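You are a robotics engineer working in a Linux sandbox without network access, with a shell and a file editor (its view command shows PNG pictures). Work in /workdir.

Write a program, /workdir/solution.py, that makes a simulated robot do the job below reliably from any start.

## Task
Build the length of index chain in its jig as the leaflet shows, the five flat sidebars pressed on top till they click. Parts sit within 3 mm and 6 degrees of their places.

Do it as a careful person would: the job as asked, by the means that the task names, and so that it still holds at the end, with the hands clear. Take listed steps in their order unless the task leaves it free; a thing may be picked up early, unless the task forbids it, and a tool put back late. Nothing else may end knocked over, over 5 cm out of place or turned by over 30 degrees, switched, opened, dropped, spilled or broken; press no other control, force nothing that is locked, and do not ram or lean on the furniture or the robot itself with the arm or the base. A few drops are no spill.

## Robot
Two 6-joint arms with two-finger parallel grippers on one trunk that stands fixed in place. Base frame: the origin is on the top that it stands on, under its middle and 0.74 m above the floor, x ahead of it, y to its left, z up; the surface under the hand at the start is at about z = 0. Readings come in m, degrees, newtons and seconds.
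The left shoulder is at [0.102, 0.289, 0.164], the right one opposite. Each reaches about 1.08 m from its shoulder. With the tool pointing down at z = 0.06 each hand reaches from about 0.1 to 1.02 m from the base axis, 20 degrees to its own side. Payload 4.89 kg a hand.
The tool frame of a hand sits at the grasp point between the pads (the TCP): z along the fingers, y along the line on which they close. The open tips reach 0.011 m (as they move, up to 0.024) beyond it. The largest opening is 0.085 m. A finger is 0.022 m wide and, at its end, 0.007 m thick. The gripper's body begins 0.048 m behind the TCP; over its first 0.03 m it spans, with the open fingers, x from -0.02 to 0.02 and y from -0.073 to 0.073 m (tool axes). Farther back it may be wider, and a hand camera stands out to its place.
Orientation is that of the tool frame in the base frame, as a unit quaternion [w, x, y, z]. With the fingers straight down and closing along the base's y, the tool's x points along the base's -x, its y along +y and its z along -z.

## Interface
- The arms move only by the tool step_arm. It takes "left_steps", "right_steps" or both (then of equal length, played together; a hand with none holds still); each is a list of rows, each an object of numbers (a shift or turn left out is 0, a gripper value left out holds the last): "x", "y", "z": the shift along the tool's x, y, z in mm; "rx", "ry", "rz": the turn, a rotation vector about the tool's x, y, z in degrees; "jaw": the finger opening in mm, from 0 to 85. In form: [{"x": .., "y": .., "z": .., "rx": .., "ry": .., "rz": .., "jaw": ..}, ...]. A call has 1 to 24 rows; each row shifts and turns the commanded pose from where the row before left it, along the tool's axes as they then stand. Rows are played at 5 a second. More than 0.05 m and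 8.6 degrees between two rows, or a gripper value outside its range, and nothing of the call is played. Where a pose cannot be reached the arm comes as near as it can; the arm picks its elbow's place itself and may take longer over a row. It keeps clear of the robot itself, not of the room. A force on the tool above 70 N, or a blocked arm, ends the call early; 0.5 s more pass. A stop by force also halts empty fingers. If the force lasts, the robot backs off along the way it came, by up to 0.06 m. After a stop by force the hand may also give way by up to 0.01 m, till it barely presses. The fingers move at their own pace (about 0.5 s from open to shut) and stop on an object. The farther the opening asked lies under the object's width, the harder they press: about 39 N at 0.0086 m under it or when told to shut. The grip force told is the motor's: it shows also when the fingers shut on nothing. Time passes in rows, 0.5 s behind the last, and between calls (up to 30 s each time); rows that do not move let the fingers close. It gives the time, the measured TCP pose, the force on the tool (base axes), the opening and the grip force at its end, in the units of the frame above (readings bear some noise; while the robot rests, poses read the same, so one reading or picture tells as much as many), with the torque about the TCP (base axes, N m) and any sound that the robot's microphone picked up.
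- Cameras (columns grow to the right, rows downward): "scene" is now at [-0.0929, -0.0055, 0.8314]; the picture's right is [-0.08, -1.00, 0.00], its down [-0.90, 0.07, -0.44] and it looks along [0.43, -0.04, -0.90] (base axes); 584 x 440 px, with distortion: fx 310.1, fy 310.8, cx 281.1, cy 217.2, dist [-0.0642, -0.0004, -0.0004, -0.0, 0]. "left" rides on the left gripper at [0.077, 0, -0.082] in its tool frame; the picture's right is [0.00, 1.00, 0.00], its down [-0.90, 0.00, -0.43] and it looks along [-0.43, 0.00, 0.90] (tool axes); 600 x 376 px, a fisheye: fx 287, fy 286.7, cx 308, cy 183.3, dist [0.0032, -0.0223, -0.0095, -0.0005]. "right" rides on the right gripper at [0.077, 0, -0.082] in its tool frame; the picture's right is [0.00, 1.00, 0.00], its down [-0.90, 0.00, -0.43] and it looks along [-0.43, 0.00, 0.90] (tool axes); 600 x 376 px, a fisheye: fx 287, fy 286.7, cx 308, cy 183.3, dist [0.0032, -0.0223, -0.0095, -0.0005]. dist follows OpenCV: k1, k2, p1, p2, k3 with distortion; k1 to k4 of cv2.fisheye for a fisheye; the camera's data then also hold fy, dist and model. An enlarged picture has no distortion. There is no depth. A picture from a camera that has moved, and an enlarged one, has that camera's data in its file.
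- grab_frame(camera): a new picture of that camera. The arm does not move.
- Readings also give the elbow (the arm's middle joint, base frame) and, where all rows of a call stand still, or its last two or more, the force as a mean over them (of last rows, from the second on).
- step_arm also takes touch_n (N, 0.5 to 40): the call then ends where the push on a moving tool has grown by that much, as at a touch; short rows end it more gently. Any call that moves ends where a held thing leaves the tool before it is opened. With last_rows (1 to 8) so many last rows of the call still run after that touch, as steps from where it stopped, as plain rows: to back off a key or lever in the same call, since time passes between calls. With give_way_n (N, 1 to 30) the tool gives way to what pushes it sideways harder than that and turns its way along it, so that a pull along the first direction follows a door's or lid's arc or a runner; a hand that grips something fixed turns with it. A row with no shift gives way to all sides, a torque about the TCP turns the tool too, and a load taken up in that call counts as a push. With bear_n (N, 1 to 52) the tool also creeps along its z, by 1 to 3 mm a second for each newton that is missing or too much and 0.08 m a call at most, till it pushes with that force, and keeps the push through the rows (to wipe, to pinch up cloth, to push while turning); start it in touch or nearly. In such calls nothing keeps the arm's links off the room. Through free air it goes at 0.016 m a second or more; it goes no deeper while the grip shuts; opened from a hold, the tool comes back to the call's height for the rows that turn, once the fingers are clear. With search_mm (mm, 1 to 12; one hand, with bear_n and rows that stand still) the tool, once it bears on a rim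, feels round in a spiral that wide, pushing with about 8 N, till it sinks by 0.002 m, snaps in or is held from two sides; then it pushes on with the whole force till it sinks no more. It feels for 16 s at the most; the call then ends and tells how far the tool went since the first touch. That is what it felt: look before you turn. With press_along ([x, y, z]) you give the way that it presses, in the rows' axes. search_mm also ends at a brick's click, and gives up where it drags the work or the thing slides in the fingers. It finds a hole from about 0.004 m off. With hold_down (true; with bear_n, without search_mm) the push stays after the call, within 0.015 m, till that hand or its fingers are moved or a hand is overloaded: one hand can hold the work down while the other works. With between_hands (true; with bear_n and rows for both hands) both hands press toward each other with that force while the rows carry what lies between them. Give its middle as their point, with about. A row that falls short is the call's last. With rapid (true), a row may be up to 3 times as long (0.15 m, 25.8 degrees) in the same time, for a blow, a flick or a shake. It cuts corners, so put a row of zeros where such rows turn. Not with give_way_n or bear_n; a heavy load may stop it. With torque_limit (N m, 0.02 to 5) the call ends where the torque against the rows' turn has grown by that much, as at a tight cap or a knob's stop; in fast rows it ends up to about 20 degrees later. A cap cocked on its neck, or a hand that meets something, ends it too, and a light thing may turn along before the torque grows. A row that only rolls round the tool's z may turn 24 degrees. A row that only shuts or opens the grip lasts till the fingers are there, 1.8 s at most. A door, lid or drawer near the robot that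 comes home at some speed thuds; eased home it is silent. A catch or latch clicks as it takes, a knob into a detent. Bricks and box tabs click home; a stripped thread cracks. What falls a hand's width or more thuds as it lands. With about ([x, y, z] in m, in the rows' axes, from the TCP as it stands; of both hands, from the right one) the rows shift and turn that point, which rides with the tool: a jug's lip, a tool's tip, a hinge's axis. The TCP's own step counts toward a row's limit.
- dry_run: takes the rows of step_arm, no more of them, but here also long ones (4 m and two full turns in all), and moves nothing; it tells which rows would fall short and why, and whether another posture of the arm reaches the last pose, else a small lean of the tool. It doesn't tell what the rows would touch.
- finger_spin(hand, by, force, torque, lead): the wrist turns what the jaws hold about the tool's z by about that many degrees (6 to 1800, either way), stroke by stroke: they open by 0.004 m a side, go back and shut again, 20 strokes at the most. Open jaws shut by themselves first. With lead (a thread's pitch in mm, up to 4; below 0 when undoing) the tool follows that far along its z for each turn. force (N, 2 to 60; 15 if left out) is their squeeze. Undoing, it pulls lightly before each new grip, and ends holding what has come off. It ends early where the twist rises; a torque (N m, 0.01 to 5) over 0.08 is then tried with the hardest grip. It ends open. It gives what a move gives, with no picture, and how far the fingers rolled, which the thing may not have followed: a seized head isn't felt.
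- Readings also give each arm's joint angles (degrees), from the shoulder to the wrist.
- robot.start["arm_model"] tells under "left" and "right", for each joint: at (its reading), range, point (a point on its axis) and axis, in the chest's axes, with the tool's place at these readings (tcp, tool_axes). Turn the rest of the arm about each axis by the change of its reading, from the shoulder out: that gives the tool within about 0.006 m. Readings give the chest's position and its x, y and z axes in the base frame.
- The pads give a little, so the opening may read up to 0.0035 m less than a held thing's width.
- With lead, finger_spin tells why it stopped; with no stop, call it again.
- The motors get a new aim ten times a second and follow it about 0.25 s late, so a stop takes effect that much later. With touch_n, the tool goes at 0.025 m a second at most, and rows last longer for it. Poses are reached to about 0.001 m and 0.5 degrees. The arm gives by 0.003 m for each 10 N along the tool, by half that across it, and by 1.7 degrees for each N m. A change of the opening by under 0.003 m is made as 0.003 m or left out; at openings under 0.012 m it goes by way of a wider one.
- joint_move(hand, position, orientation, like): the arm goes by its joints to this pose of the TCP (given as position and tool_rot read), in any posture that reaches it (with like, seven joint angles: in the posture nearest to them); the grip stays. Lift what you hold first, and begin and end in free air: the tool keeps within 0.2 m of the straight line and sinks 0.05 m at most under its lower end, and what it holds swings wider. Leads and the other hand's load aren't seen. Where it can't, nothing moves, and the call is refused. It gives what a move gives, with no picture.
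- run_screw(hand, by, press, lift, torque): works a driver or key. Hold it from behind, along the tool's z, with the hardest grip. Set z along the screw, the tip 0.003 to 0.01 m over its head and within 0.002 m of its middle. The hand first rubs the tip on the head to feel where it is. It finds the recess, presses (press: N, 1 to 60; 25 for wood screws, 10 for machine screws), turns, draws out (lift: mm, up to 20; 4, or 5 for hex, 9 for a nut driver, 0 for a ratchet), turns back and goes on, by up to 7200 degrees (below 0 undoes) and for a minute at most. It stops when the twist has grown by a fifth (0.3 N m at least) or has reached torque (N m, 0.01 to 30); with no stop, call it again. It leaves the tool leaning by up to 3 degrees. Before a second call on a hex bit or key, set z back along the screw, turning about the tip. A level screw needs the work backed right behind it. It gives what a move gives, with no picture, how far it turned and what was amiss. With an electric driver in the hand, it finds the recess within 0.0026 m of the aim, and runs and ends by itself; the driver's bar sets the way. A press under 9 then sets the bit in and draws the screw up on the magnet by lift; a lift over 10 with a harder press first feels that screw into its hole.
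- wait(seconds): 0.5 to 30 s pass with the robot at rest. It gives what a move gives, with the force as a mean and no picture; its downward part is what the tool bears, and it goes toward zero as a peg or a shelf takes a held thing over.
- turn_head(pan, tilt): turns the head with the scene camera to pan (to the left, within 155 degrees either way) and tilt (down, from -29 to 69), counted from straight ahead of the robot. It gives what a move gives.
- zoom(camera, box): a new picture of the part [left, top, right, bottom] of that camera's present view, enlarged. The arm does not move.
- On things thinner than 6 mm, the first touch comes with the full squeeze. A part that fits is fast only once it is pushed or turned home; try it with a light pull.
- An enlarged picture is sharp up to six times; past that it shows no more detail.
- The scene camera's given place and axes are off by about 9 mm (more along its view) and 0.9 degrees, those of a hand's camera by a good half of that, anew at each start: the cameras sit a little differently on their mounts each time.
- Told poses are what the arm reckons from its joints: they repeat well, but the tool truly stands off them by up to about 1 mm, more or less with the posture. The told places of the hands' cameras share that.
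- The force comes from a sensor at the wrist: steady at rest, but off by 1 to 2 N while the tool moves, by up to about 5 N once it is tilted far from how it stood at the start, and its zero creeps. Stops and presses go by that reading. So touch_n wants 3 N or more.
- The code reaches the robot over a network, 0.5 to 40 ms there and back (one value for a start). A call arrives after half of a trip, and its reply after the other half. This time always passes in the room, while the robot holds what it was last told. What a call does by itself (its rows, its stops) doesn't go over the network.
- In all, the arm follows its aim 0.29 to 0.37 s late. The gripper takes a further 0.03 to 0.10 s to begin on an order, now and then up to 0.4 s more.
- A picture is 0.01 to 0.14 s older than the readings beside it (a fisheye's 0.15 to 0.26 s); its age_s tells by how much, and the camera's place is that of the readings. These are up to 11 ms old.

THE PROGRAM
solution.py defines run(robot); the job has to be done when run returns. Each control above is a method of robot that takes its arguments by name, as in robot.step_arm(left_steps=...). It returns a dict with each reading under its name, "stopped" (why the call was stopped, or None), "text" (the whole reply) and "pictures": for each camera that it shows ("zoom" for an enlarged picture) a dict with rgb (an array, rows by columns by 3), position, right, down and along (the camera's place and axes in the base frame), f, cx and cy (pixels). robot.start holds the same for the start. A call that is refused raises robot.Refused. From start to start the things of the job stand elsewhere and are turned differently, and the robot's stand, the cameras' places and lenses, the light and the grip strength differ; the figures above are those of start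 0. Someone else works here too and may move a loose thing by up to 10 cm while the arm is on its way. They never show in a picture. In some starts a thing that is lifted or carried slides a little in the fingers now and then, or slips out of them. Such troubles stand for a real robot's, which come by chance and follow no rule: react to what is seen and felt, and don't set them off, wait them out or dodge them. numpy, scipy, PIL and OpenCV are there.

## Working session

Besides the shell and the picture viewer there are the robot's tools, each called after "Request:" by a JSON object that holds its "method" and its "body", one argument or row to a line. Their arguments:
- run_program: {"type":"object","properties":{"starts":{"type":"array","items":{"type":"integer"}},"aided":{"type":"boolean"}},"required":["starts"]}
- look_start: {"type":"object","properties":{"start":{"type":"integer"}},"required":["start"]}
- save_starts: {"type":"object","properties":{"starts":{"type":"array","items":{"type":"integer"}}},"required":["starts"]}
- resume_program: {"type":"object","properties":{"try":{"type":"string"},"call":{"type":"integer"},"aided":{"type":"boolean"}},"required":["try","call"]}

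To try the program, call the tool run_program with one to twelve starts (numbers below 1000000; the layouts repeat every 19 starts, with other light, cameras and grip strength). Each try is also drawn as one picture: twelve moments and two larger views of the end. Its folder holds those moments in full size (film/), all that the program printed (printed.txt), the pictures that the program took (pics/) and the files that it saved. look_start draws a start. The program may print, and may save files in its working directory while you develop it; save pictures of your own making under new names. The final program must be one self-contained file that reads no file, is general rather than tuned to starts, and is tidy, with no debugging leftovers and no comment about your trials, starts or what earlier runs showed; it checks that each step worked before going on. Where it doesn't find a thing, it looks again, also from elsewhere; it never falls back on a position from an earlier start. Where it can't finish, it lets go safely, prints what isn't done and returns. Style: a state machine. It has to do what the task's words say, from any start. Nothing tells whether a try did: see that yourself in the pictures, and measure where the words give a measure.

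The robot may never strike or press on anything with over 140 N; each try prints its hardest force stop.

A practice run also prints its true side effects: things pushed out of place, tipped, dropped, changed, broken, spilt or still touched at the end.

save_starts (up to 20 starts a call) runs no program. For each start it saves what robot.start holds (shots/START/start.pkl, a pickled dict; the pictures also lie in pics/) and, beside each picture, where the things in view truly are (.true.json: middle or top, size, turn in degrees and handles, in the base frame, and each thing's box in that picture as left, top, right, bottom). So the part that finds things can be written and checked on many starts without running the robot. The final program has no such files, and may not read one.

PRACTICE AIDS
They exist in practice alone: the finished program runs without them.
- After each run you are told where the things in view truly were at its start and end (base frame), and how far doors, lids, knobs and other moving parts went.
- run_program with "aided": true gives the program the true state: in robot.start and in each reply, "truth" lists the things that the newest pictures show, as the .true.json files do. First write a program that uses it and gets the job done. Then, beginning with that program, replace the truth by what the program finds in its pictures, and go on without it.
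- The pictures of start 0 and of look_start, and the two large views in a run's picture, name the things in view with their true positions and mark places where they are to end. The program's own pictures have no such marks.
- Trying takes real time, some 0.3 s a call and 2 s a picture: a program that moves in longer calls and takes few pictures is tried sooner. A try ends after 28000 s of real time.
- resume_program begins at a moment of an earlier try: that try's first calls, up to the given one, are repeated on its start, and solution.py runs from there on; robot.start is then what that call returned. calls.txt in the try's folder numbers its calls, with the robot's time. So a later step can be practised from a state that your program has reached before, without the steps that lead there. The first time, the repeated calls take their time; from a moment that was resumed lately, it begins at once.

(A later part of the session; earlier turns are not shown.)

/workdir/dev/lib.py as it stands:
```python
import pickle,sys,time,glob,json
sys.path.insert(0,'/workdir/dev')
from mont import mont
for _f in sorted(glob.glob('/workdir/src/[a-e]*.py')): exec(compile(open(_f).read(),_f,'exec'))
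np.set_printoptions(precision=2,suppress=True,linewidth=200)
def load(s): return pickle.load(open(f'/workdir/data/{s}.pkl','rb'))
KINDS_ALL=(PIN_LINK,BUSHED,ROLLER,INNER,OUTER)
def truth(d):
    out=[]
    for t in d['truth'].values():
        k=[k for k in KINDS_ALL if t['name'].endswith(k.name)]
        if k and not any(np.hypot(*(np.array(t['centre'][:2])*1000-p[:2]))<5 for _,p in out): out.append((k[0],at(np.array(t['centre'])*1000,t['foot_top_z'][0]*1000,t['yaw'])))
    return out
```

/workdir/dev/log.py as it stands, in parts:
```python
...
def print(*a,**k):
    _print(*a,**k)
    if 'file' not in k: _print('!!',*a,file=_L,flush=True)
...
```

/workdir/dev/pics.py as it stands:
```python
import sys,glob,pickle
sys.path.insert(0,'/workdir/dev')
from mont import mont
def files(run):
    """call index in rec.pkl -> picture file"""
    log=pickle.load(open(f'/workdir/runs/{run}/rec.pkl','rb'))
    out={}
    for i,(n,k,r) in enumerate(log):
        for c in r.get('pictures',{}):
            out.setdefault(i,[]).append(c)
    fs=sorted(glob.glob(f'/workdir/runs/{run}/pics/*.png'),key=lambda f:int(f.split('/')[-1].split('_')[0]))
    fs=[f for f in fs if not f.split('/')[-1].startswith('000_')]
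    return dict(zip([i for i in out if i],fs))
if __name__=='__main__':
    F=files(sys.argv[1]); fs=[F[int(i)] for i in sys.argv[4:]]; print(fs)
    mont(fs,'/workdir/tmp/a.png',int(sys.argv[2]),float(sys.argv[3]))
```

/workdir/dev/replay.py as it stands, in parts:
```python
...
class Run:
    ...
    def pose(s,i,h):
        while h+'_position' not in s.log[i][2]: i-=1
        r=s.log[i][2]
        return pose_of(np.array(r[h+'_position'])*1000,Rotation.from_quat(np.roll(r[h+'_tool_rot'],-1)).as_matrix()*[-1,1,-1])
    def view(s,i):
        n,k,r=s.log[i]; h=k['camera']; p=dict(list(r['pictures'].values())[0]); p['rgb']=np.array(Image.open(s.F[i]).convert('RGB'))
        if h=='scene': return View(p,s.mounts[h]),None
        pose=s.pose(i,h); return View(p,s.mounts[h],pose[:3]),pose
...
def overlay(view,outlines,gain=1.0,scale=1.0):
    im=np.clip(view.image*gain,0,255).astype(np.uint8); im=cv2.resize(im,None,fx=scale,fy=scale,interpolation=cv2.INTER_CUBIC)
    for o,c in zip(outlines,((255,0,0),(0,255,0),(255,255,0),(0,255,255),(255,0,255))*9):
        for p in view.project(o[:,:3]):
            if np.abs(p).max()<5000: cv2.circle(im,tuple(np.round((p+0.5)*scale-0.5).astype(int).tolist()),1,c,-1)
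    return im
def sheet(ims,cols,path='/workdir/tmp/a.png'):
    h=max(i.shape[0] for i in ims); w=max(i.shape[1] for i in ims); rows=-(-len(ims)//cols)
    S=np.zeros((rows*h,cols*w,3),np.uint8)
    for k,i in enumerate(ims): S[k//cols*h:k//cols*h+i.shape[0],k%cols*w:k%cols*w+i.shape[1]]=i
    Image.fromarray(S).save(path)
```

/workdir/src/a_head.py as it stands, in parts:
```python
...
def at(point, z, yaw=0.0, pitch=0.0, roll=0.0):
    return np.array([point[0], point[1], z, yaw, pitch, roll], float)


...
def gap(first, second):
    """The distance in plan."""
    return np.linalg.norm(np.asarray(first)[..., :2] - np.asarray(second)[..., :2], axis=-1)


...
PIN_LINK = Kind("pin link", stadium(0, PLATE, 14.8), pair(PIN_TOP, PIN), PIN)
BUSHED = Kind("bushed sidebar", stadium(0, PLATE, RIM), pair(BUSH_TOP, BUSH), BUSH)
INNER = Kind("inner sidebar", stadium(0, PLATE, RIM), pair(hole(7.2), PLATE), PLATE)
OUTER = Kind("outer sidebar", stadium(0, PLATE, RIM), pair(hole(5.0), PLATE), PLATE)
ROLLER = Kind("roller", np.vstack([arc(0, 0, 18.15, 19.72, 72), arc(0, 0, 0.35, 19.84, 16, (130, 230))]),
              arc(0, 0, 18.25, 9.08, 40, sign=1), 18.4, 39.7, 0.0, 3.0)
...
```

Request:
{"method": "run_program", "body": {
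  "starts": [1,3,5,7,9,11,13,15],
  "aided": true
}}

```text
start 1: the program ran to its end; ended at 889 s after 847 calls; force stops 0; side effects: none; picture: runs/020_start1/film.png
truly, at the start (base frame, m): pin link middle [0.408, 0.374, 0.022], turned -148.0 degrees; bushed sidebar middle [0.084, 0.012, 0.014], turned -101.0 degrees; chain roller middle [0.274, 0.235, 0.009], turned -166.0 degrees; chain roller middle [0.173, 0.253, 0.009], turned 3.0 degrees; bushed sidebar middle [0.451, -0.08, 0.014], turned -104.0 degrees; chain roller middle [0.416, 0.068, 0.009], turned -57.0 degrees; chain roller middle [0.425, 0.188, 0.009], turned 84.0 degrees; bushed sidebar middle [0.22, 0.01, 0.014], turned -139.0 degrees; chain roller middle [0.551, 0.248, 0.009], turned 12.0 degrees; chain roller middle [0.322, 0.327, 0.009], turned -175.0 degrees; inner sidebar middle [0.354, -0.425, 0.016], turned -106.0 degrees; inner sidebar middle [0.411, -0.441, 0.016], turned -106.0 degrees; inner sidebar middle [0.469, -0.458, 0.016], turned -106.0 degrees; outer sidebar middle [0.526, -0.475, 0.016], turned -106.0 degrees; outer sidebar middle [0.584, -0.492, 0.016], turned -106.0 degrees; chain leaflet middle [0.682, -0.069, 0.133], turned -78.0 degrees
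truly, at the end (base frame, m): pin link middle [0.406, 0.335, 0.022], turned -164.0 degrees; bushed sidebar middle [0.124, 0.023, 0.014], turned -99.0 degrees; chain roller middle [0.415, 0.232, 0.02], turned 103.0 degrees; chain roller middle [0.173, 0.253, 0.009], turned 3.0 degrees; bushed sidebar middle [0.405, -0.071, 0.011], turned -69.0 degrees; chain roller middle [0.254, -0.194, 0.02], turned -25.0 degrees; chain roller middle [0.422, 0.193, 0.009], turned 101.0 degrees; bushed sidebar middle [0.376, -0.063, 0.027], turned 144.0 degrees; chain roller middle [0.506, 0.146, 0.009], turned 4.0 degrees; chain roller middle [0.425, -0.004, 0.02], turned 151.0 degrees; inner sidebar middle [0.369, -0.426, 0.016], turned -97.0 degrees; inner sidebar middle [0.288, -0.024, 0.014], turned -152.0 degrees; inner sidebar middle [0.47, -0.498, 0.016], turned -144.0 degrees; outer sidebar middle [0.519, -0.517, 0.016], turned -114.0 degrees; outer sidebar middle [0.54, -0.492, 0.021], turned -109.0 degrees; sidebar rest middle [0.467, -0.489, 0.007], turned -114.0 degrees
GRASP: a finger came down on something beside the bushed sidebar
GRASP: a finger came down on something beside the bushed sidebar
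INSPECT: the bushed sidebar is not where it was seen
GRASP: the fingers shut to 0 mm, not on the roller
INSPECT: the outer sidebar is not where it was seen
INSPECT: the outer sidebar is not where it was seen
INSPECT: the outer sidebar is not where it was seen
INSPECT: the outer sidebar is not where it was seen
The chain is built.

start 3: the program ran to its end; ended at 518 s after 441 calls; force stops 0; side effects: none; picture: runs/020_start3/film.png
truly, at the start (base frame, m): pin link middle [0.37, 0.036, 0.022], turned 75.0 degrees; bushed sidebar middle [0.118, 0.012, 0.014], turned 47.0 degrees; chain roller middle [0.417, 0.372, 0.009], turned 78.0 degrees; chain roller middle [0.297, 0.236, 0.009], turned 156.0 degrees; bushed sidebar middle [0.168, -0.152, 0.014], turned 87.0 degrees; chain roller middle [-0.002, 0.126, 0.009], turned -20.0 degrees; chain roller middle [0.374, 0.266, 0.009], turned 112.0 degrees; bushed sidebar middle [0.401, -0.191, 0.014], turned -53.0 degrees; chain roller middle [0.473, 0.238, 0.009], turned 122.0 degrees; chain roller middle [0.425, 0.168, 0.009], turned -66.0 degrees; inner sidebar middle [0.274, -0.411, 0.016], turned -93.0 degrees; inner sidebar middle [0.334, -0.414, 0.016], turned -93.0 degrees; inner sidebar middle [0.394, -0.417, 0.016], turned -93.0 degrees; outer sidebar middle [0.453, -0.421, 0.016], turned -93.0 degrees; outer sidebar middle [0.513, -0.424, 0.016], turned -93.0 degrees; parts bin middle [0.674, 0.45, 0.038], turned -87.0 degrees
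truly, at the end (base frame, m): pin link middle [0.205, -0.177, 0.01], turned 84.0 degrees; bushed sidebar middle [0.192, -0.089, 0.011], turned 99.0 degrees; chain roller middle [0.417, 0.372, 0.009], turned 78.0 degrees; chain roller middle [0.298, 0.246, 0.02], turned 148.0 degrees; bushed sidebar middle [0.168, -0.152, 0.014], turned 89.0 degrees; chain roller middle [-0.021, 0.136, 0.009], turned -33.0 degrees; chain roller middle [0.162, 0.147, 0.009], turned 67.0 degrees; bushed sidebar middle [0.405, -0.187, 0.014], turned -67.0 degrees; chain roller middle [0.287, -0.116, 0.031], turned 114.0 degrees; chain roller middle [0.465, 0.192, 0.009], turned -98.0 degrees; inner sidebar middle [0.199, -0.037, 0.015], turned -46.0 degrees; inner sidebar middle [0.342, -0.411, 0.016], turned -98.0 degrees; inner sidebar middle [0.393, -0.404, 0.016], turned -90.0 degrees; outer sidebar middle [0.43, -0.412, 0.016], turned -95.0 degrees; outer sidebar middle [0.504, -0.402, 0.016], turned -80.0 degrees; sidebar rest middle [0.394, -0.417, 0.007], turned -93.0 degrees
GRASP: a finger came down on something beside the bushed sidebar
GRASP: a finger came down on something beside the bushed sidebar
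GRASP: a finger came down on something beside the bushed sidebar
GRASP: a finger came down on something beside the bushed sidebar
GRASP: a finger came down on something beside the bushed sidebar
The chain is built.

start 5: the program ran to its end; ended at 410 s after 403 calls; force stops 0; side effects: chain roller on the floor; picture: runs/020_start5/film.png
truly, at the start (base frame, m): pin link middle [0.469, 0.162, 0.022], turned 32.0 degrees; bushed sidebar middle [0.441, -0.009, 0.014], turned 180.0 degrees; chain roller middle [0.134, 0.262, 0.009], turned -160.0 degrees; chain roller middle [0.328, 0.367, 0.009], turned -127.0 degrees; bushed sidebar middle [0.492, -0.102, 0.014], turned 65.0 degrees; chain roller middle [0.241, -0.033, 0.009], turned -15.0 degrees; chain roller middle [0.227, 0.074, 0.009], turned 69.0 degrees; bushed sidebar middle [0.488, -0.265, 0.014], turned -28.0 degrees; chain roller middle [0.309, 0.268, 0.009], turned -68.0 degrees; chain roller middle [0.094, 0.12, 0.009], turned -58.0 degrees; inner sidebar middle [0.359, -0.508, 0.016], turned -65.0 degrees; inner sidebar middle [0.413, -0.483, 0.016], turned -65.0 degrees; inner sidebar middle [0.468, -0.458, 0.016], turned -65.0 degrees; outer sidebar middle [0.522, -0.432, 0.016], turned -65.0 degrees; outer sidebar middle [0.577, -0.407, 0.016], turned -65.0 degrees; chain leaflet middle [0.667, -0.049, 0.133], turned -91.0 degrees
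truly, at the end (base frame, m): pin link middle [0.39, 0.137, 0.022], turned 30.0 degrees; bushed sidebar middle [0.441, -0.034, 0.011], turned -178.0 degrees; chain roller middle [0.134, 0.262, 0.009], turned -160.0 degrees; chain roller middle [0.327, 0.366, 0.009], turned -125.0 degrees; bushed sidebar middle [0.513, -0.098, 0.011], turned 88.0 degrees; chain roller middle [0.194, -0.012, 0.009], turned 78.0 degrees; bushed sidebar middle [0.282, -0.167, 0.017], turned -50.0 degrees; chain roller middle [0.314, 0.094, 0.012], turned 92.0 degrees; chain roller middle [0.202, 0.016, 0.02], turned -25.0 degrees; inner sidebar middle [0.359, -0.508, 0.016], turned -65.0 degrees; inner sidebar middle [0.413, -0.483, 0.016], turned -65.0 degrees; inner sidebar middle [0.468, -0.458, 0.016], turned -65.0 degrees; outer sidebar middle [0.522, -0.432, 0.016], turned -65.0 degrees; outer sidebar middle [0.577, -0.407, 0.016], turned -65.0 degrees; spacer middle [0.704, 0.42, 0.013], turned -116.0 degrees; parts bin middle [0.724, 0.4, 0.038], turned -87.0 degrees
GRASP: stopped in row 4 (left hand): the held thing left the tool; the commanded pose is now the measured one
INSPECT: the roller is not where it was seen
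INSPECT: the roller is not where it was seen
INSPECT: the roller is not where it was seen
INSPECT: the roller is not where it was seen
INSPECT: the roller is not where it was seen
INSPECT: the roller is not where it was seen
INSPECT: the roller is not where it was seen
INSPECT: the roller is not where it was seen
INSPECT: the roller is not where it was seen
INSPECT: the roller is not where it was seen
INSPECT: the roller is not where it was seen
INSPECT: the roller is not where it was seen
INSPECT: the roller is not where it was seen
INSPECT: the roller is not where it was seen
INSPECT: the roller is not where it was seen
INSPECT: the roller is not where it was seen
INSPECT: the roller is not where it was seen
INSPECT: the roller is not where it was seen
INSPECT: the roller is not where it was seen
INSPECT: the roller is not where it was seen
INSPECT: the roller is not where it was seen
INSPECT: the roller is not where it was seen
INSPECT: the roller is not where it was seen
INSPECT: the roller is not where it was seen
INSPECT: the roller is not where it was seen
INSPECT: the roller is not where it was seen
INSPECT: the roller is not where it was seen
INSPECT: the roller is not where it was seen
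INSPECT: the roller is not where it was seen
INSPECT: the roller is not where it was seen
INSPECT: the roller is not where it was seen
INSPECT: the roller is not where it was seen
INSPECT: the roller is not where it was seen
INSPECT: the roller is not where it was seen
INSPECT: the roller is not where it was seen
INSPECT: the roller is not where it was seen
Not done: the roller on joints (5,)
Not done: the inner sidebar on joints (0, 1)
Not done: the inner sidebar on joints (4, 5)
Not done: the inner sidebar on joints (2, 3)
Not done: the outer sidebar on joints (1, 2)
Not done: the outer sidebar on joints (3, 4)

start 7: the program ran to its end; ended at 482 s after 466 calls; force stops 0; side effects: none; picture: runs/020_start7/film.png
truly, at the start (base frame, m): pin link middle [0.193, 0.088, 0.022], turned 137.0 degrees; bushed sidebar middle [0.468, -0.004, 0.014], turned -7.0 degrees; chain roller middle [0.221, 0.38, 0.009], turned 150.0 degrees; chain roller middle [0.387, 0.236, 0.009], turned -120.0 degrees; bushed sidebar middle [0.31, 0.289, 0.014], turned -96.0 degrees; chain roller middle [0.247, 0.261, 0.009], turned 152.0 degrees; chain roller middle [0.428, 0.376, 0.009], turned 83.0 degrees; bushed sidebar middle [0.511, -0.117, 0.014], turned -101.0 degrees; chain roller middle [0.177, 0.213, 0.009], turned -117.0 degrees; chain roller middle [0.304, 0.383, 0.009], turned 110.0 degrees; inner sidebar middle [0.34, -0.412, 0.016], turned -67.0 degrees; inner sidebar middle [0.395, -0.389, 0.016], turned -67.0 degrees; inner sidebar middle [0.45, -0.365, 0.016], turned -67.0 degrees; outer sidebar middle [0.505, -0.342, 0.016], turned -67.0 degrees; outer sidebar middle [0.56, -0.318, 0.016], turned -67.0 degrees; chain leaflet middle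 [0.655, -0.031, 0.133], turned -92.0 degrees
truly, at the end (base frame, m): pin link middle [0.182, 0.095, 0.022], turned 131.0 degrees; bushed sidebar middle [0.44, -0.008, 0.014], turned -37.0 degrees; chain roller middle [0.221, 0.38, 0.009], turned 150.0 degrees; chain roller middle [0.395, 0.241, 0.02], turned -70.0 degrees; bushed sidebar middle [0.31, 0.289, 0.014], turned -96.0 degrees; chain roller middle [0.219, 0.038, 0.009], turned 165.0 degrees; chain roller middle [0.401, 0.375, 0.009], turned 92.0 degrees; bushed sidebar middle [0.514, -0.11, 0.014], turned -107.0 degrees; chain roller middle [0.217, 0.109, 0.009], turned -171.0 degrees; chain roller middle [0.194, 0.445, 0.009], turned 20.0 degrees; inner sidebar middle [0.353, -0.41, 0.016], turned -70.0 degrees; inner sidebar middle [0.242, -0.034, 0.002], turned -161.0 degrees; inner sidebar middle [0.457, -0.364, 0.016], turned -64.0 degrees; outer sidebar middle [0.259, -0.086, 0.002], turned 65.0 degrees; outer sidebar middle [0.372, -0.05, 0.015], turned -119.0 degrees; sidebar rest middle [0.45, -0.365, 0.007], turned -67.0 degrees
The chain is built.

start 9: the program ran to its end; ended at 491 s after 424 calls; force stops 0; side effects: none; picture: runs/020_start9/film.png
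truly, at the start (base frame, m): pin link middle [0.528, 0.222, 0.022], turned 74.0 degrees; bushed sidebar middle [0.432, 0.086, 0.014], turned -67.0 degrees; chain roller middle [0.266, 0.138, 0.009], turned -88.0 degrees; chain roller middle [0.161, 0.267, 0.009], turned -88.0 degrees; bushed sidebar middle [0.178, -0.13, 0.014], turned -82.0 degrees; chain roller middle [0.213, 0.03, 0.009], turned 74.0 degrees; chain roller middle [0.326, 0.408, 0.009], turned -35.0 degrees; bushed sidebar middle [0.467, -0.238, 0.014], turned 93.0 degrees; chain roller middle [0.343, 0.176, 0.009], turned -77.0 degrees; chain roller middle [0.327, 0.299, 0.009], turned 103.0 degrees; inner sidebar middle [0.395, -0.433, 0.016], turned -95.0 degrees; inner sidebar middle [0.455, -0.438, 0.016], turned -95.0 degrees; inner sidebar middle [0.514, -0.443, 0.016], turned -95.0 degrees; outer sidebar middle [0.574, -0.448, 0.016], turned -95.0 degrees; outer sidebar middle [0.634, -0.453, 0.016], turned -95.0 degrees; chain leaflet middle [0.659, -0.089, 0.133], turned -79.0 degrees
truly, at the end (base frame, m): pin link middle [0.627, 0.233, 0.01], turned 126.0 degrees; bushed sidebar middle [0.349, -0.22, 0.031], turned -161.0 degrees; chain roller middle [0.283, 0.165, 0.009], turned -108.0 degrees; chain roller middle [0.161, 0.267, 0.009], turned -88.0 degrees; bushed sidebar middle [0.179, -0.125, 0.014], turned -95.0 degrees; chain roller middle [0.253, -0.077, 0.009], turned 49.0 degrees; chain roller middle [0.296, -0.188, 0.021], turned 122.0 degrees; bushed sidebar middle [0.485, -0.201, 0.014], turned 117.0 degrees; chain roller middle [0.356, 0.198, 0.009], turned -100.0 degrees; chain roller middle [0.33, 0.327, 0.009], turned 81.0 degrees; inner sidebar middle [0.397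, -0.056, 0.011], turned -32.0 degrees; inner sidebar middle [0.452, -0.434, 0.016], turned -84.0 degrees; inner sidebar middle [0.459, -0.335, 0.002], turned -119.0 degrees; outer sidebar middle [0.516, -0.335, 0.002], turned -97.0 degrees; outer sidebar middle [0.634, -0.453, 0.016], turned -95.0 degrees; sidebar rest middle [0.514, -0.443, 0.007], turned -95.0 degrees
GRASP: stopped in row 4 (left hand): the held thing left the tool; the commanded pose is now the measured one
The chain is built.

start 11: the program ran to its end; ended at 519 s after 442 calls; force stops 0; side effects: none; picture: runs/020_start11/film.png
truly, at the start (base frame, m): pin link middle [0.374, 0.284, 0.022], turned -137.0 degrees; bushed sidebar middle [0.109, -0.077, 0.014], turned -28.0 degrees; chain roller middle [0.374, 0.161, 0.009], turned 12.0 degrees; chain roller middle [0.392, 0.404, 0.009], turned 128.0 degrees; bushed sidebar middle [0.449, -0.032, 0.014], turned 167.0 degrees; chain roller middle [0.152, 0.017, 0.009], turned -25.0 degrees; chain roller middle [0.325, 0.385, 0.009], turned 81.0 degrees; bushed sidebar middle [0.466, -0.311, 0.014], turned -56.0 degrees; chain roller middle [0.473, 0.241, 0.009], turned -155.0 degrees; chain roller middle [0.477, 0.112, 0.009], turned 49.0 degrees; inner sidebar middle [0.226, -0.52, 0.016], turned -72.0 degrees; inner sidebar middle [0.283, -0.501, 0.016], turned -72.0 degrees; inner sidebar middle [0.341, -0.483, 0.016], turned -72.0 degrees; outer sidebar middle [0.398, -0.465, 0.016], turned -72.0 degrees; outer sidebar middle [0.455, -0.447, 0.016], turned -72.0 degrees; sidebar rest middle [0.341, -0.483, 0.007], turned -72.0 degrees
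truly, at the end (base frame, m): pin link middle [0.301, 0.365, 0.022], turned 171.0 degrees; bushed sidebar middle [0.272, -0.119, 0.023], turned 4.0 degrees; chain roller middle [0.438, 0.017, 0.02], turned 122.0 degrees; chain roller middle [0.379, 0.389, 0.009], turned 140.0 degrees; bushed sidebar middle [0.448, -0.034, 0.014], turned -167.0 degrees; chain roller middle [0.249, 0.008, 0.009], turned 91.0 degrees; chain roller middle [0.315, 0.258, 0.009], turned 71.0 degrees; bushed sidebar middle [0.469, -0.314, 0.014], turned -22.0 degrees; chain roller middle [0.299, -0.217, 0.023], turned 105.0 degrees; chain roller middle [0.431, 0.091, 0.009], turned -172.0 degrees; inner sidebar middle [0.265, -0.522, 0.016], turned -70.0 degrees; inner sidebar middle [0.319, 0.012, 0.018], turned 4.0 degrees; inner sidebar middle [0.276, -0.314, 0.002], turned -65.0 degrees; outer sidebar middle [0.41, -0.468, 0.016], turned -64.0 degrees; outer sidebar middle [0.45, -0.451, 0.016], turned -64.0 degrees; sidebar rest middle [0.344, -0.482, 0.007], turned -72.0 degrees
INSPECT: the roller is not where it was seen
INSPECT: the inner sidebar is not where it was seen
INSPECT: the inner sidebar is not where it was seen
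The chain is built.

start 13: the program ran to its end; ended at 532 s after 441 calls; force stops 0; side effects: none; picture: runs/020_start13/film.png
truly, at the start (base frame, m): pin link middle [0.24, 0.319, 0.022], turned -154.0 degrees; bushed sidebar middle [0.394, -0.024, 0.014], turned 17.0 degrees; chain roller middle [0.117, 0.147, 0.009], turned 176.0 degrees; chain roller middle [0.255, 0.161, 0.009], turned -171.0 degrees; bushed sidebar middle [0.118, -0.046, 0.014], turned -147.0 degrees; chain roller middle [0.333, 0.37, 0.009], turned -25.0 degrees; chain roller middle [0.321, 0.122, 0.009], turned -147.0 degrees; bushed sidebar middle [0.396, -0.281, 0.014], turned -138.0 degrees; chain roller middle [0.404, 0.291, 0.009], turned 54.0 degrees; chain roller middle [0.402, 0.131, 0.009], turned -10.0 degrees; inner sidebar middle [0.274, -0.42, 0.016], turned -107.0 degrees; inner sidebar middle [0.332, -0.438, 0.016], turned -107.0 degrees; inner sidebar middle [0.389, -0.455, 0.016], turned -107.0 degrees; outer sidebar middle [0.446, -0.473, 0.016], turned -107.0 degrees; outer sidebar middle [0.504, -0.491, 0.016], turned -107.0 degrees; chain leaflet middle [0.593, -0.079, 0.133], turned -88.0 degrees
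truly, at the end (base frame, m): 
INSPECT: the inner sidebar is not where it was seen
The chain is built.

start 15: the program ran to its end; ended at 569 s after 475 calls; force stops 0; side effects: none; picture: runs/020_start15/film.png
truly, at the start (base frame, m): pin link middle [0.317, 0.215, 0.022], turned 91.0 degrees; bushed sidebar middle [0.463, -0.279, 0.014], turned 110.0 degrees; chain roller middle [0.269, 0.034, 0.009], turned 36.0 degrees; chain roller middle [0.2, 0.363, 0.009], turned -177.0 degrees; bushed sidebar middle [0.439, -0.146, 0.014], turned 56.0 degrees; chain roller middle [0.431, 0.276, 0.009], turned 86.0 degrees; chain roller middle [0.172, 0.068, 0.009], turned 140.0 degrees; bushed sidebar middle [0.434, 0.001, 0.014], turned -88.0 degrees; chain roller middle [0.158, 0.25, 0.009], turned -148.0 degrees; chain roller middle [0.483, 0.086, 0.009], turned 4.0 degrees; inner sidebar middle [0.225, -0.42, 0.016], turned -83.0 degrees; inner sidebar middle [0.285, -0.413, 0.016], turned -83.0 degrees; inner sidebar middle [0.344, -0.406, 0.016], turned -83.0 degrees; outer sidebar middle [0.404, -0.399, 0.016], turned -83.0 degrees; outer sidebar middle [0.464, -0.393, 0.016], turned -83.0 degrees; chain leaflet middle [0.671, -0.08, 0.133], turned -74.0 degrees
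truly, at the end (base frame, m): pin link middle [0.314, 0.231, 0.022], turned 86.0 degrees; bushed sidebar middle [0.434, -0.248, 0.011], turned 70.0 degrees; chain roller middle [0.32, -0.044, 0.026], turned -3.0 degrees; chain roller middle [0.202, 0.367, 0.009], turned 175.0 degrees; bushed sidebar middle [0.428, -0.015, 0.023], turned 66.0 degrees; chain roller middle [0.417, 0.237, 0.009], turned 77.0 degrees; chain roller middle [0.162, 0.078, 0.009], turned 132.0 degrees; bushed sidebar middle [0.406, -0.08, 0.014], turned -90.0 degrees; chain roller middle [0.147, 0.241, 0.02], turned 138.0 degrees; chain roller middle [0.499, -0.032, 0.009], turned 173.0 degrees; inner sidebar middle [0.399, -0.212, 0.002], turned -104.0 degrees; inner sidebar middle [0.285, -0.413, 0.016], turned -83.0 degrees; inner sidebar middle [0.358, -0.414, 0.016], turned -89.0 degrees; outer sidebar middle [0.397, -0.374, 0.015], turned -88.0 degrees; outer sidebar middle [0.47, -0.39, 0.016], turned -92.0 degrees; sidebar rest middle [0.345, -0.406, 0.007], turned -83.0 degrees
GRASP: a finger came down on something beside the bushed sidebar
GRASP: a finger came down on something beside the bushed sidebar
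CHOOSE: the right arm fell short
The chain is built.
```

```bash
cd /workdir && cat > dev/pairs.py <<'E'
exec(open('/workdir/dev/replay.py').read())
NAMES={'pin link':PIN_LINK,'bushed sidebar':BUSHED,'chain roller':ROLLER,'inner sidebar':INNER,'outer sidebar':OUTER}
def things(r,i):
    return [(NAMES[t['name']],np.array(t['centre'])*1000,t['yaw'],t['tilt']) for t in r.log[i][2].get('truth',[]) if t['name'] in NAMES]
def pairs():
    out=[]
    for d in sorted(glob.glob('/workdir/runs/020_*')):
        r=Run(d.split('/')[-1]); mode=None
        for l in r.text:
            if 'INJECT' in l: mode=l.split()[1]
            m=re.match(r'   PAIR (\d+) (\d+) (\d+) ([a-z ]+) \| (\S+) (\S+)',l)
            if m:
                a,b,w=map(int,m.groups()[:3]); kind=[k for k in KINDS_ALL if k.name==m.group(4)][0]; spot=np.array(m.groups()[4:],float)
                T=things(r,w); out.append((r,a,b,w,kind,at(spot,0),mode,T))
    return out
if __name__=='__main__':
    for n,(r,a,b,w,kind,spot,mode,T) in enumerate(pairs()):
        t=sorted([t for t in T if t[0] is kind],key=lambda t:gap(t[1],spot))
        print(n,r.name[9:],kind.name[:5],mode,*( (int(gap(t[0][1],spot)),int(t[0][1][2]),t[0][3]) if t else ('none',)),end=' | ')
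E
python3 dev/pairs.py; grep -B6 -A3 "fell short" runs/020_start15/log.txt | cut -c1-200
```

```text
0 1 pin l run 40 22 0 | 1 1 bushe jig 58 24 13 | 2 1 bushe topple 45 11 109 | 3 1 bushe run 39 14 0 | 4 1 rolle jig 21 9 0 | 5 1 rolle jig 84 20 90 | 6 1 rolle here 3 9 0 | 7 1 rolle topple 55 20 90 | 8 1 rolle run 51 9 0 | 9 1 rolle here 9 20 90 | 10 1 inner tilt 0 16 0 | 11 1 inner jig 20 14 16 | 12 1 inner tilt 3 16 0 | 13 1 outer here 0 16 0 | 14 1 outer run 30 21 0 | 15 11 pin l topple 88 22 0 | 16 11 bushe run 39 23 11 | 17 11 bushe here 3 14 0 | 18 11 bushe tilt 7 14 0 | 19 11 rolle tilt 37 9 180 | 20 11 rolle run 80 20 90 | 21 11 rolle jig 71 23 9 | 22 11 rolle run 52 9 0 | 23 11 rolle run 41 9 0 | 24 11 rolle here 21 9 0 | 25 11 inner run 42 2 180 | 26 11 inner jig 26 18 173 | 27 11 inner run 45 16 0 | 28 11 outer here 6 16 0 | 29 11 outer here 0 16 0 | 30 13 pin l topple 6 22 0 | 31 13 bushe here 9 14 0 | 32 13 bushe topple 113 14 0 | 33 13 bushe run 18 14 0 | 34 13 rolle run 97 9 0 | 35 13 rolle run 32 9 180 | 36 13 rolle run none | 37 13 rolle tilt none | 38 13 rolle here none | 39 13 rolle here none | 40 13 inner jig none | 41 13 inner run none | 42 13 inner here none | 43 13 outer jig none | 44 13 outer tilt none | 45 15 pin l tilt 8 22 0 | 46 15 bushe run 58 11 109 | 47 15 bushe run 25 14 0 | 48 15 bushe jig 79 23 109 | 49 15 rolle run 89 9 180 | 50 15 rolle run 38 9 0 | 51 15 rolle here 4 9 0 | 52 15 rolle jig 30 26 180 | 53 15 rolle here 10 20 90 | 54 15 rolle topple 3 9 0 | 55 15 inner here 1 16 0 | 56 15 inner jig 3 2 0 | 57 15 inner tilt 0 16 0 | 58 15 outer run 56 15 15 | 59 15 outer here 1 16 0 | 60 3 pin l jig 49 12 98 | 61 3 bushe here 2 14 0 | 62 3 bushe run 74 11 109 | 63 3 rolle tilt 25 9 0 | 64 3 rolle topple 12 20 90 | 65 3 rolle run 115 9 0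 | 66 3 rolle run 37 9 0 | 67 3 rolle jig 53 31 90 | 68 3 rolle topple 65 9 180 | 69 3 inner jig 39 15 115 | 70 3 inner here 1 16 0 | 71 3 inner here 0 16 0 | 72 3 outer run 13 16 17 | 73 3 outer tilt 3 16 0 | 74 5 pin l run 51 22 0 | 75 5 bushe jig 78 17 109 | 76 5 bushe topple 12 11 109 | 77 5 rolle run 102 9 0 | 78 5 rolle run 22 9 0 | 79 5 rolle run 44 12 8 | 80 5 rolle topple 1 9 0 | 81 5 rolle topple 39 9 0 | 82 7 pin l here 2 22 0 | 83 7 bushe tilt 11 14 0 | 84 7 bushe here 10 14 0 | 85 7 bushe here 6 14 0 | 86 7 rolle here 3 20 90 | 87 7 rolle here 24 9 0 | 88 7 rolle here 19 9 0 | 89 7 rolle jig 95 9 0 | 90 7 rolle run 31 9 0 | 91 7 rolle topple 67 9 0 | 92 7 inner here 2 16 0 | 93 7 inner jig 44 2 0 | 94 7 inner here 1 16 0 | 95 7 outer jig 76 2 0 | 96 7 outer jig 45 15 19 | 97 9 bushe here 2 14 0 | 98 9 bushe topple 36 14 0 | 99 9 bushe jig 19 31 1 | 100 9 rolle run 37 9 0 | 101 9 rolle tilt 28 9 0 | 102 9 rolle tilt 4 9 0 | 103 9 rolle jig 8 21 180 | 104 9 rolle tilt 4 9 0 | 105 9 rolle here 5 9 0 | 106 9 inner jig 20 11 11 | 107 9 inner here 0 16 0 | 108 9 inner run 44 2 0 | 109 9 outer jig 0 16 0 | 110 9 outer run 31 2 0 | GRASP call 313 t=381.2 right
   feel 315 False z 23.1 left 0.6 [0.2, 0.1, -0.8] 
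   held guess [ -0.21   0.   -23.96   0.     0.11   0.  ] 39.6 46.5
   INJECT topple roller
   PAIR 324 335 325 roller | 200.4 363.5
CHOOSE call 335 t=402.5 right
!! CHOOSE: the right arm fell short
RECOVER call 336 t=404.3 right
CHOOSE call 336 t=404.3 right
   grip right inner sidebar [ 345. -407.   14.  100.    0.    0.] 180 0 0 False room 14.3
```

```bash
cd /workdir && python3 - <<'E'
exec(open('/workdir/dev/pairs.py').read().replace("__name__=='__main__'","0"))
r=Run('020_start15')
for i in range(326,338):
    n,k,rep=r.log[i]; h=[x for x in k if x.endswith('_steps')]
    print(i,n,h,len(k[h[0]]) if h else '',rep.get('time_s'),rep.get('right_position'),rep.get('right_joint angles'),rep.get('stopped'), rep['text'][-200:].replace('\n',' ') if n=='dry_run' else '')
print(r.log[336][2]['text'][-500:])
P=pairs()
ims=[]
for n in (36,37,40,43):
    r,a,b,w,kind,spot,mode,T=P[n]
    ims.append(overlay(r.view(w)[0],[],1.2,0.7))
sheet(ims,4)
E
```

```text
326 dry_run ['right_steps'] 3 None None None None right hand would fall short: row 2, 3 (row 2: the arm would meet the other arm; short by 0.011 m and 0.0 degrees; another posture of the arm reaches the last pose)
327 dry_run ['right_steps'] 3 None None None None right hand would fall short: row 2, 3 (row 2: the arm would meet the other arm; short by 0.011 m and 0.0 degrees; another posture of the arm reaches the last pose)
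328 dry_run ['right_steps'] 5 None None None None right hand would fall short: row 3, 4 (row 3: the arm would meet the other arm; short by 0.011 m and 0.0 degrees; another posture of the arm reaches the last pose)
329 dry_run ['right_steps'] 5 None None None None right hand would fall short: row 3, 4 (row 3: the arm would meet the other arm; short by 0.011 m and 0.0 degrees; another posture of the arm reaches the last pose)
330 dry_run ['right_steps'] 5 None None None None right hand would fall short: row 3, 4 (row 3: the arm would meet the other arm; short by 0.011 m and 0.0 degrees; another posture of the arm reaches the last pose)
331 dry_run ['right_steps'] 5 None None None None right hand would fall short: row 3, 4 (row 3: the arm would meet the other arm; short by 0.011 m and 0.0 degrees; another posture of the arm reaches the last pose)
332 dry_run ['right_steps'] 15 None None None None every row is in reach
333 step_arm ['right_steps'] 24 400.6 [0.1723, 0.2375, 0.2319] [68.8, 23.7, 0.0, 77.9, 101.3, 90.1, -11.1] None 
334 step_arm ['right_steps'] 6 402.5 [0.0801, 0.3643, 0.24] [78.7, 41.4, 0.0, 48.8, 90.1, 89.9, -11.3] None 
335 zoom []  None None None None 
336 step_arm ['right_steps'] 1 404.3 [0.078, 0.3629, 0.2427] [78.6, 41.2, 0.0, 48.7, 89.7, 89.4, -11.7] None 
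337 dry_run ['right_steps'] 15 None None None None  the arm would meet the robot's body; short by 0.025 m and 0.0 degrees; no clear posture reaches the last pose from here; it does with the tool turned by [-2.0, 15.0, 0.0] degrees about the base axes)
right_ft_force: [-5.4, -6.0, 4.8]
right_mean force: [-4.71, -4.93, 4.2]
right_ft_torque: [-0.05, 0.23, 0.19]
right_opening: 0.0428
right_grasp_force: 2.4
right_joint angles: [78.6, 41.2, 0.0, 48.7, 89.7, 89.4, -11.7]
right_elbow: [0.1079, -0.1441, 0.4841]
right joints allow a turn about the tool's z of: [180.0, -160.0]
the left upper arm leant on something, up to 13 N
chest position: [-0.0, 0.0001, 0.164]
chest axes: [[1.0, 0.0, 0.0], [0.0, 1.0, 0.0], [0.0, 0.0, 1.0]]
head pan, tilt: [0.1, 66.1]
```

View /workdir/tmp/a.png

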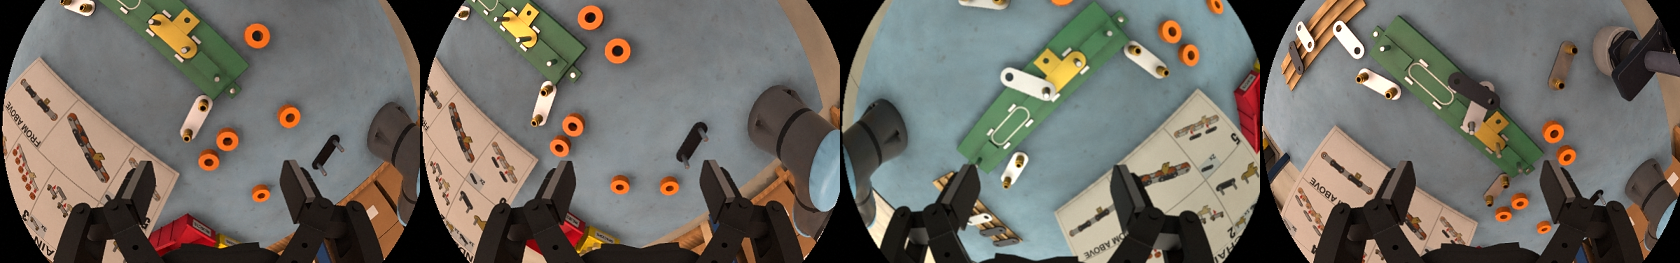

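```bash
cd /workdir && python3 - <<'E'
import pickle,glob,re,collections
C=collections.Counter()
for f in sorted(glob.glob('runs/*/rec.pkl')):
    L=pickle.load(open(f,'rb'))
    if not isinstance(L,list): continue
    for i,x in enumerate(L):
        if len(x)!=3: continue
        n,k,r=x
        if n in('dry_run','start','zoom','grab_frame'): continue
        for l in r.get('text','').split('\n'):
            if not re.match(r'(left_|right_|chest|head|time|(left|right) joints allow)',l) and l.strip():
                key=re.sub(r'[-\d.]+','#',l)[:110]; C[key]+=1
                if 'lean' in l or 'brush' in l: print(f,i,l,r.get('left_position'),r.get('right_position'))
for k,v in C.most_common(): print(v,k)
E
```

```text
runs/018_start37/rec.pkl 176 the left upper arm leant on something, up to 24 N [-0.3815, 0.6555, 0.5991] [0.293, 0.3389, 0.0989]
runs/020_start1/rec.pkl 248 the left forearm leant on something, up to 14 N [0.4719, -0.0815, 0.1287] [-0.3823, -0.6537, 0.5969]
runs/020_start1/rec.pkl 249 the left forearm leant on something, up to 15 N [0.4716, -0.0815, 0.1287] [-0.3823, -0.6538, 0.5969]
runs/020_start1/rec.pkl 250 the left forearm leant on something, up to 16 N [0.4704, -0.0806, 0.1252] [-0.382, -0.6538, 0.5971]
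runs/020_start15/rec.pkl 336 the left upper arm leant on something, up to 13 N [-0.3813, 0.6545, 0.5997] [0.078, 0.3629, 0.2427]
runs/020_start15/rec.pkl 339 the left upper arm leant on something, up to 9 N [-0.3813, 0.6546, 0.5997] [0.3254, -0.3578, 0.12]
212 stopped in row # (left hand): the force on the tool changed by as much as was asked; the commanded pose now li
131 stopped in row # (right hand): the force on the tool changed by as much as was asked; the commanded pose now l
55 heard: snap
17 the right tool went since the first touch: [#, #, #]
17 stopped in row # (right hand): it sank and bears again, or is held from two sides; the commanded pose is now t
11 heard: thud
7 the left tool went since the first touch: [#, #, #]
7 stopped in row # (left hand): it sank and bears again, or is held from two sides; the commanded pose is now th
6 stopped in row # (left hand): the held thing left the tool; the commanded pose is now the measured one
3 the left upper arm leant on something, up to # N
3 left hand out of reach, approached as far as the arm can: row # (row #: the arm would meet the robot's body; s
3 the left forearm leant on something, up to # N
2 stopped in row # (right hand): the held thing left the tool; the commanded pose is now the measured one
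1 heard: thud, thud
```

```bash
cd /workdir && python3 - <<'E'
exec(open('/workdir/dev/replay.py').read())
def show(run,rng):
    r=Run(run); print('==',run)
    for i in rng:
        n,k,rep=r.log[i]; h=[x for x in k if x.endswith('_steps')]
        if n!='step_arm': print(i,n,rep.get('text','')[-120:] if n=='dry_run' else ''); continue
        a=h[0][:-6]
        print(i,a,len(k[h[0]]),r.pose(i,a).round(),rep.get(a+'_joint angles'),rep.get(a+'_elbow'),[l for l in rep['text'].split('\n') if 'leant' in l or 'out of reach' in l])
show('018_start37',range(171,179))
show('020_start1',range(243,252))
E
grep -n -B1 -A3 "CHOOSE call 2[34]" runs/020_start1/log.txt | grep "grip\|CHOOSE" | cut -c1-170 | head; python3 -c "
import pickle
s=pickle.load(open('/workdir/runs/020_start1/rec.pkl','rb'))[0][2]
for k,v in s['arm_model']['left'].items(): print(k,v)"
```

```text
== 018_start37
171 right 1 [-38. 306.  24.  54.   0.   0.] [87.1, 42.9, 0.0, 79.5, 122.3, 89.9, 32.7] [0.068, -0.1311, 0.4761] []
172 right 4 [-38. 306. 100.  54.   0.   0.] [87.1, 37.9, 0.0, 75.7, 113.6, 89.9, 32.7] [0.066, -0.1592, 0.4989] []
173 dry_run 2: the arm would meet the other arm; short by 0.044 m and 4.0 degrees; another posture of the arm reaches the last pose)
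174 dry_run  1: the arm would meet the other arm; short by 0.01 m and 1.0 degrees; another posture of the arm reaches the last pose)
175 dry_run every row is in reach
176 right 14 [293. 339.  99.  90.   0.   0.] [63.2, 46.4, 0.0, 60.7, 107.1, 89.9, -26.7] [0.1929, -0.142, 0.457] ['the left upper arm leant on something, up to 24 N']
177 zoom 
178 right 4 [241. 315.  91.  90.  -1.   0.] [65.7, 41.1, 0.0, 71.8, 113.7, 89.1, -24.2] [0.1691, -0.163, 0.484] []
== 020_start1
243 left 16 [ 471.  -82.   23. -103.    0.    0.] [38.7, 33.6, 0.0, 96.6, 130.2, 90.0, -64.6] [0.2389, 0.2669, 0.518] []
244 left 1 [ 471.  -82.   24. -103.    0.    0.] [38.7, 33.5, 0.0, 96.6, 130.1, 89.9, -64.6] [0.2391, 0.268, 0.518] []
245 left 1 [ 471.  -82.   24. -103.    0.    0.] [38.7, 33.5, 0.0, 96.6, 130.1, 90.0, -64.6] [0.2381, 0.268, 0.519] []
246 left 4 [ 471.  -81.  100. -103.    0.    0.] [38.7, 27.6, 0.0, 92.9, 120.5, 89.9, -64.7] [0.2091, 0.292, 0.5411] []
247 dry_run every row is in reach
248 left 12 [ 472.  -82.  129. -103.    0.  -65.] [32.2, 66.1, 0.0, 26.3, 28.4, 73.0, -81.8] [0.385, 0.2071, 0.336] ['the left forearm leant on something, up to 14 N']
249 left 1 [ 472.  -82.  129. -103.   -0.  -65.] [32.2, 66.1, 0.0, 26.4, 28.4, 73.0, -82.1] [0.385, 0.2071, 0.336] ['the left forearm leant on something, up to 15 N']
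250 left 12 [ 470.  -81.  125. -104.   -0.    0.] [38.6, 25.7, 0.0, 91.6, 117.4, 89.8, -65.1] [0.2, 0.299, 0.5468] ['the left forearm leant on something, up to 16 N']
251 dry_run every row is in reach
53:CHOOSE call 232 t=359.0 left
54-   grip left bushed sidebar [471.71 -80.55   0.45  76.52   0.    -0.  ] 180 0 0 False room 13.7
at [-6.88, -6.5, 0.0, 105.77, 99.39, 90.04, -6.95]
range [[-170.0, 170.0], [-95.0, 112.0], [0.0, 0.0], [2.0, 164.0], [-66.0, 273.0], [-170.0, 170.0], [-175.0, 175.0]]
point [[0.06, 0.42, 0.0], [0.0765, 0.283, 0.0], [0.0765, 0.283, 0.0], [0.0131, 0.4073, 0.4223], [0.3972, 0.4537, 0.3592], [0.4124, 0.3276, 0.3592], [0.5119, 0.3397, 0.2594]]
axis [[0.0, 0.0, -1.0], [-0.1199, 0.9928, 0.0], [0.0, 0.0, 0.0], [-0.1199, 0.9928, 0.0], [0.1199, -0.9928, 0.0], [0.9928, 0.1199, 0.0022], [-0.0021, -0.001, 1.0]]
slides [False, False, False, False, False, False, False]
tcp [0.5122, 0.3398, 0.1174]
tool_axes [[-1.0, 0.0011, -0.0021], [0.0011, 1.0, 0.001], [0.0021, 0.001, -1.0]]
```

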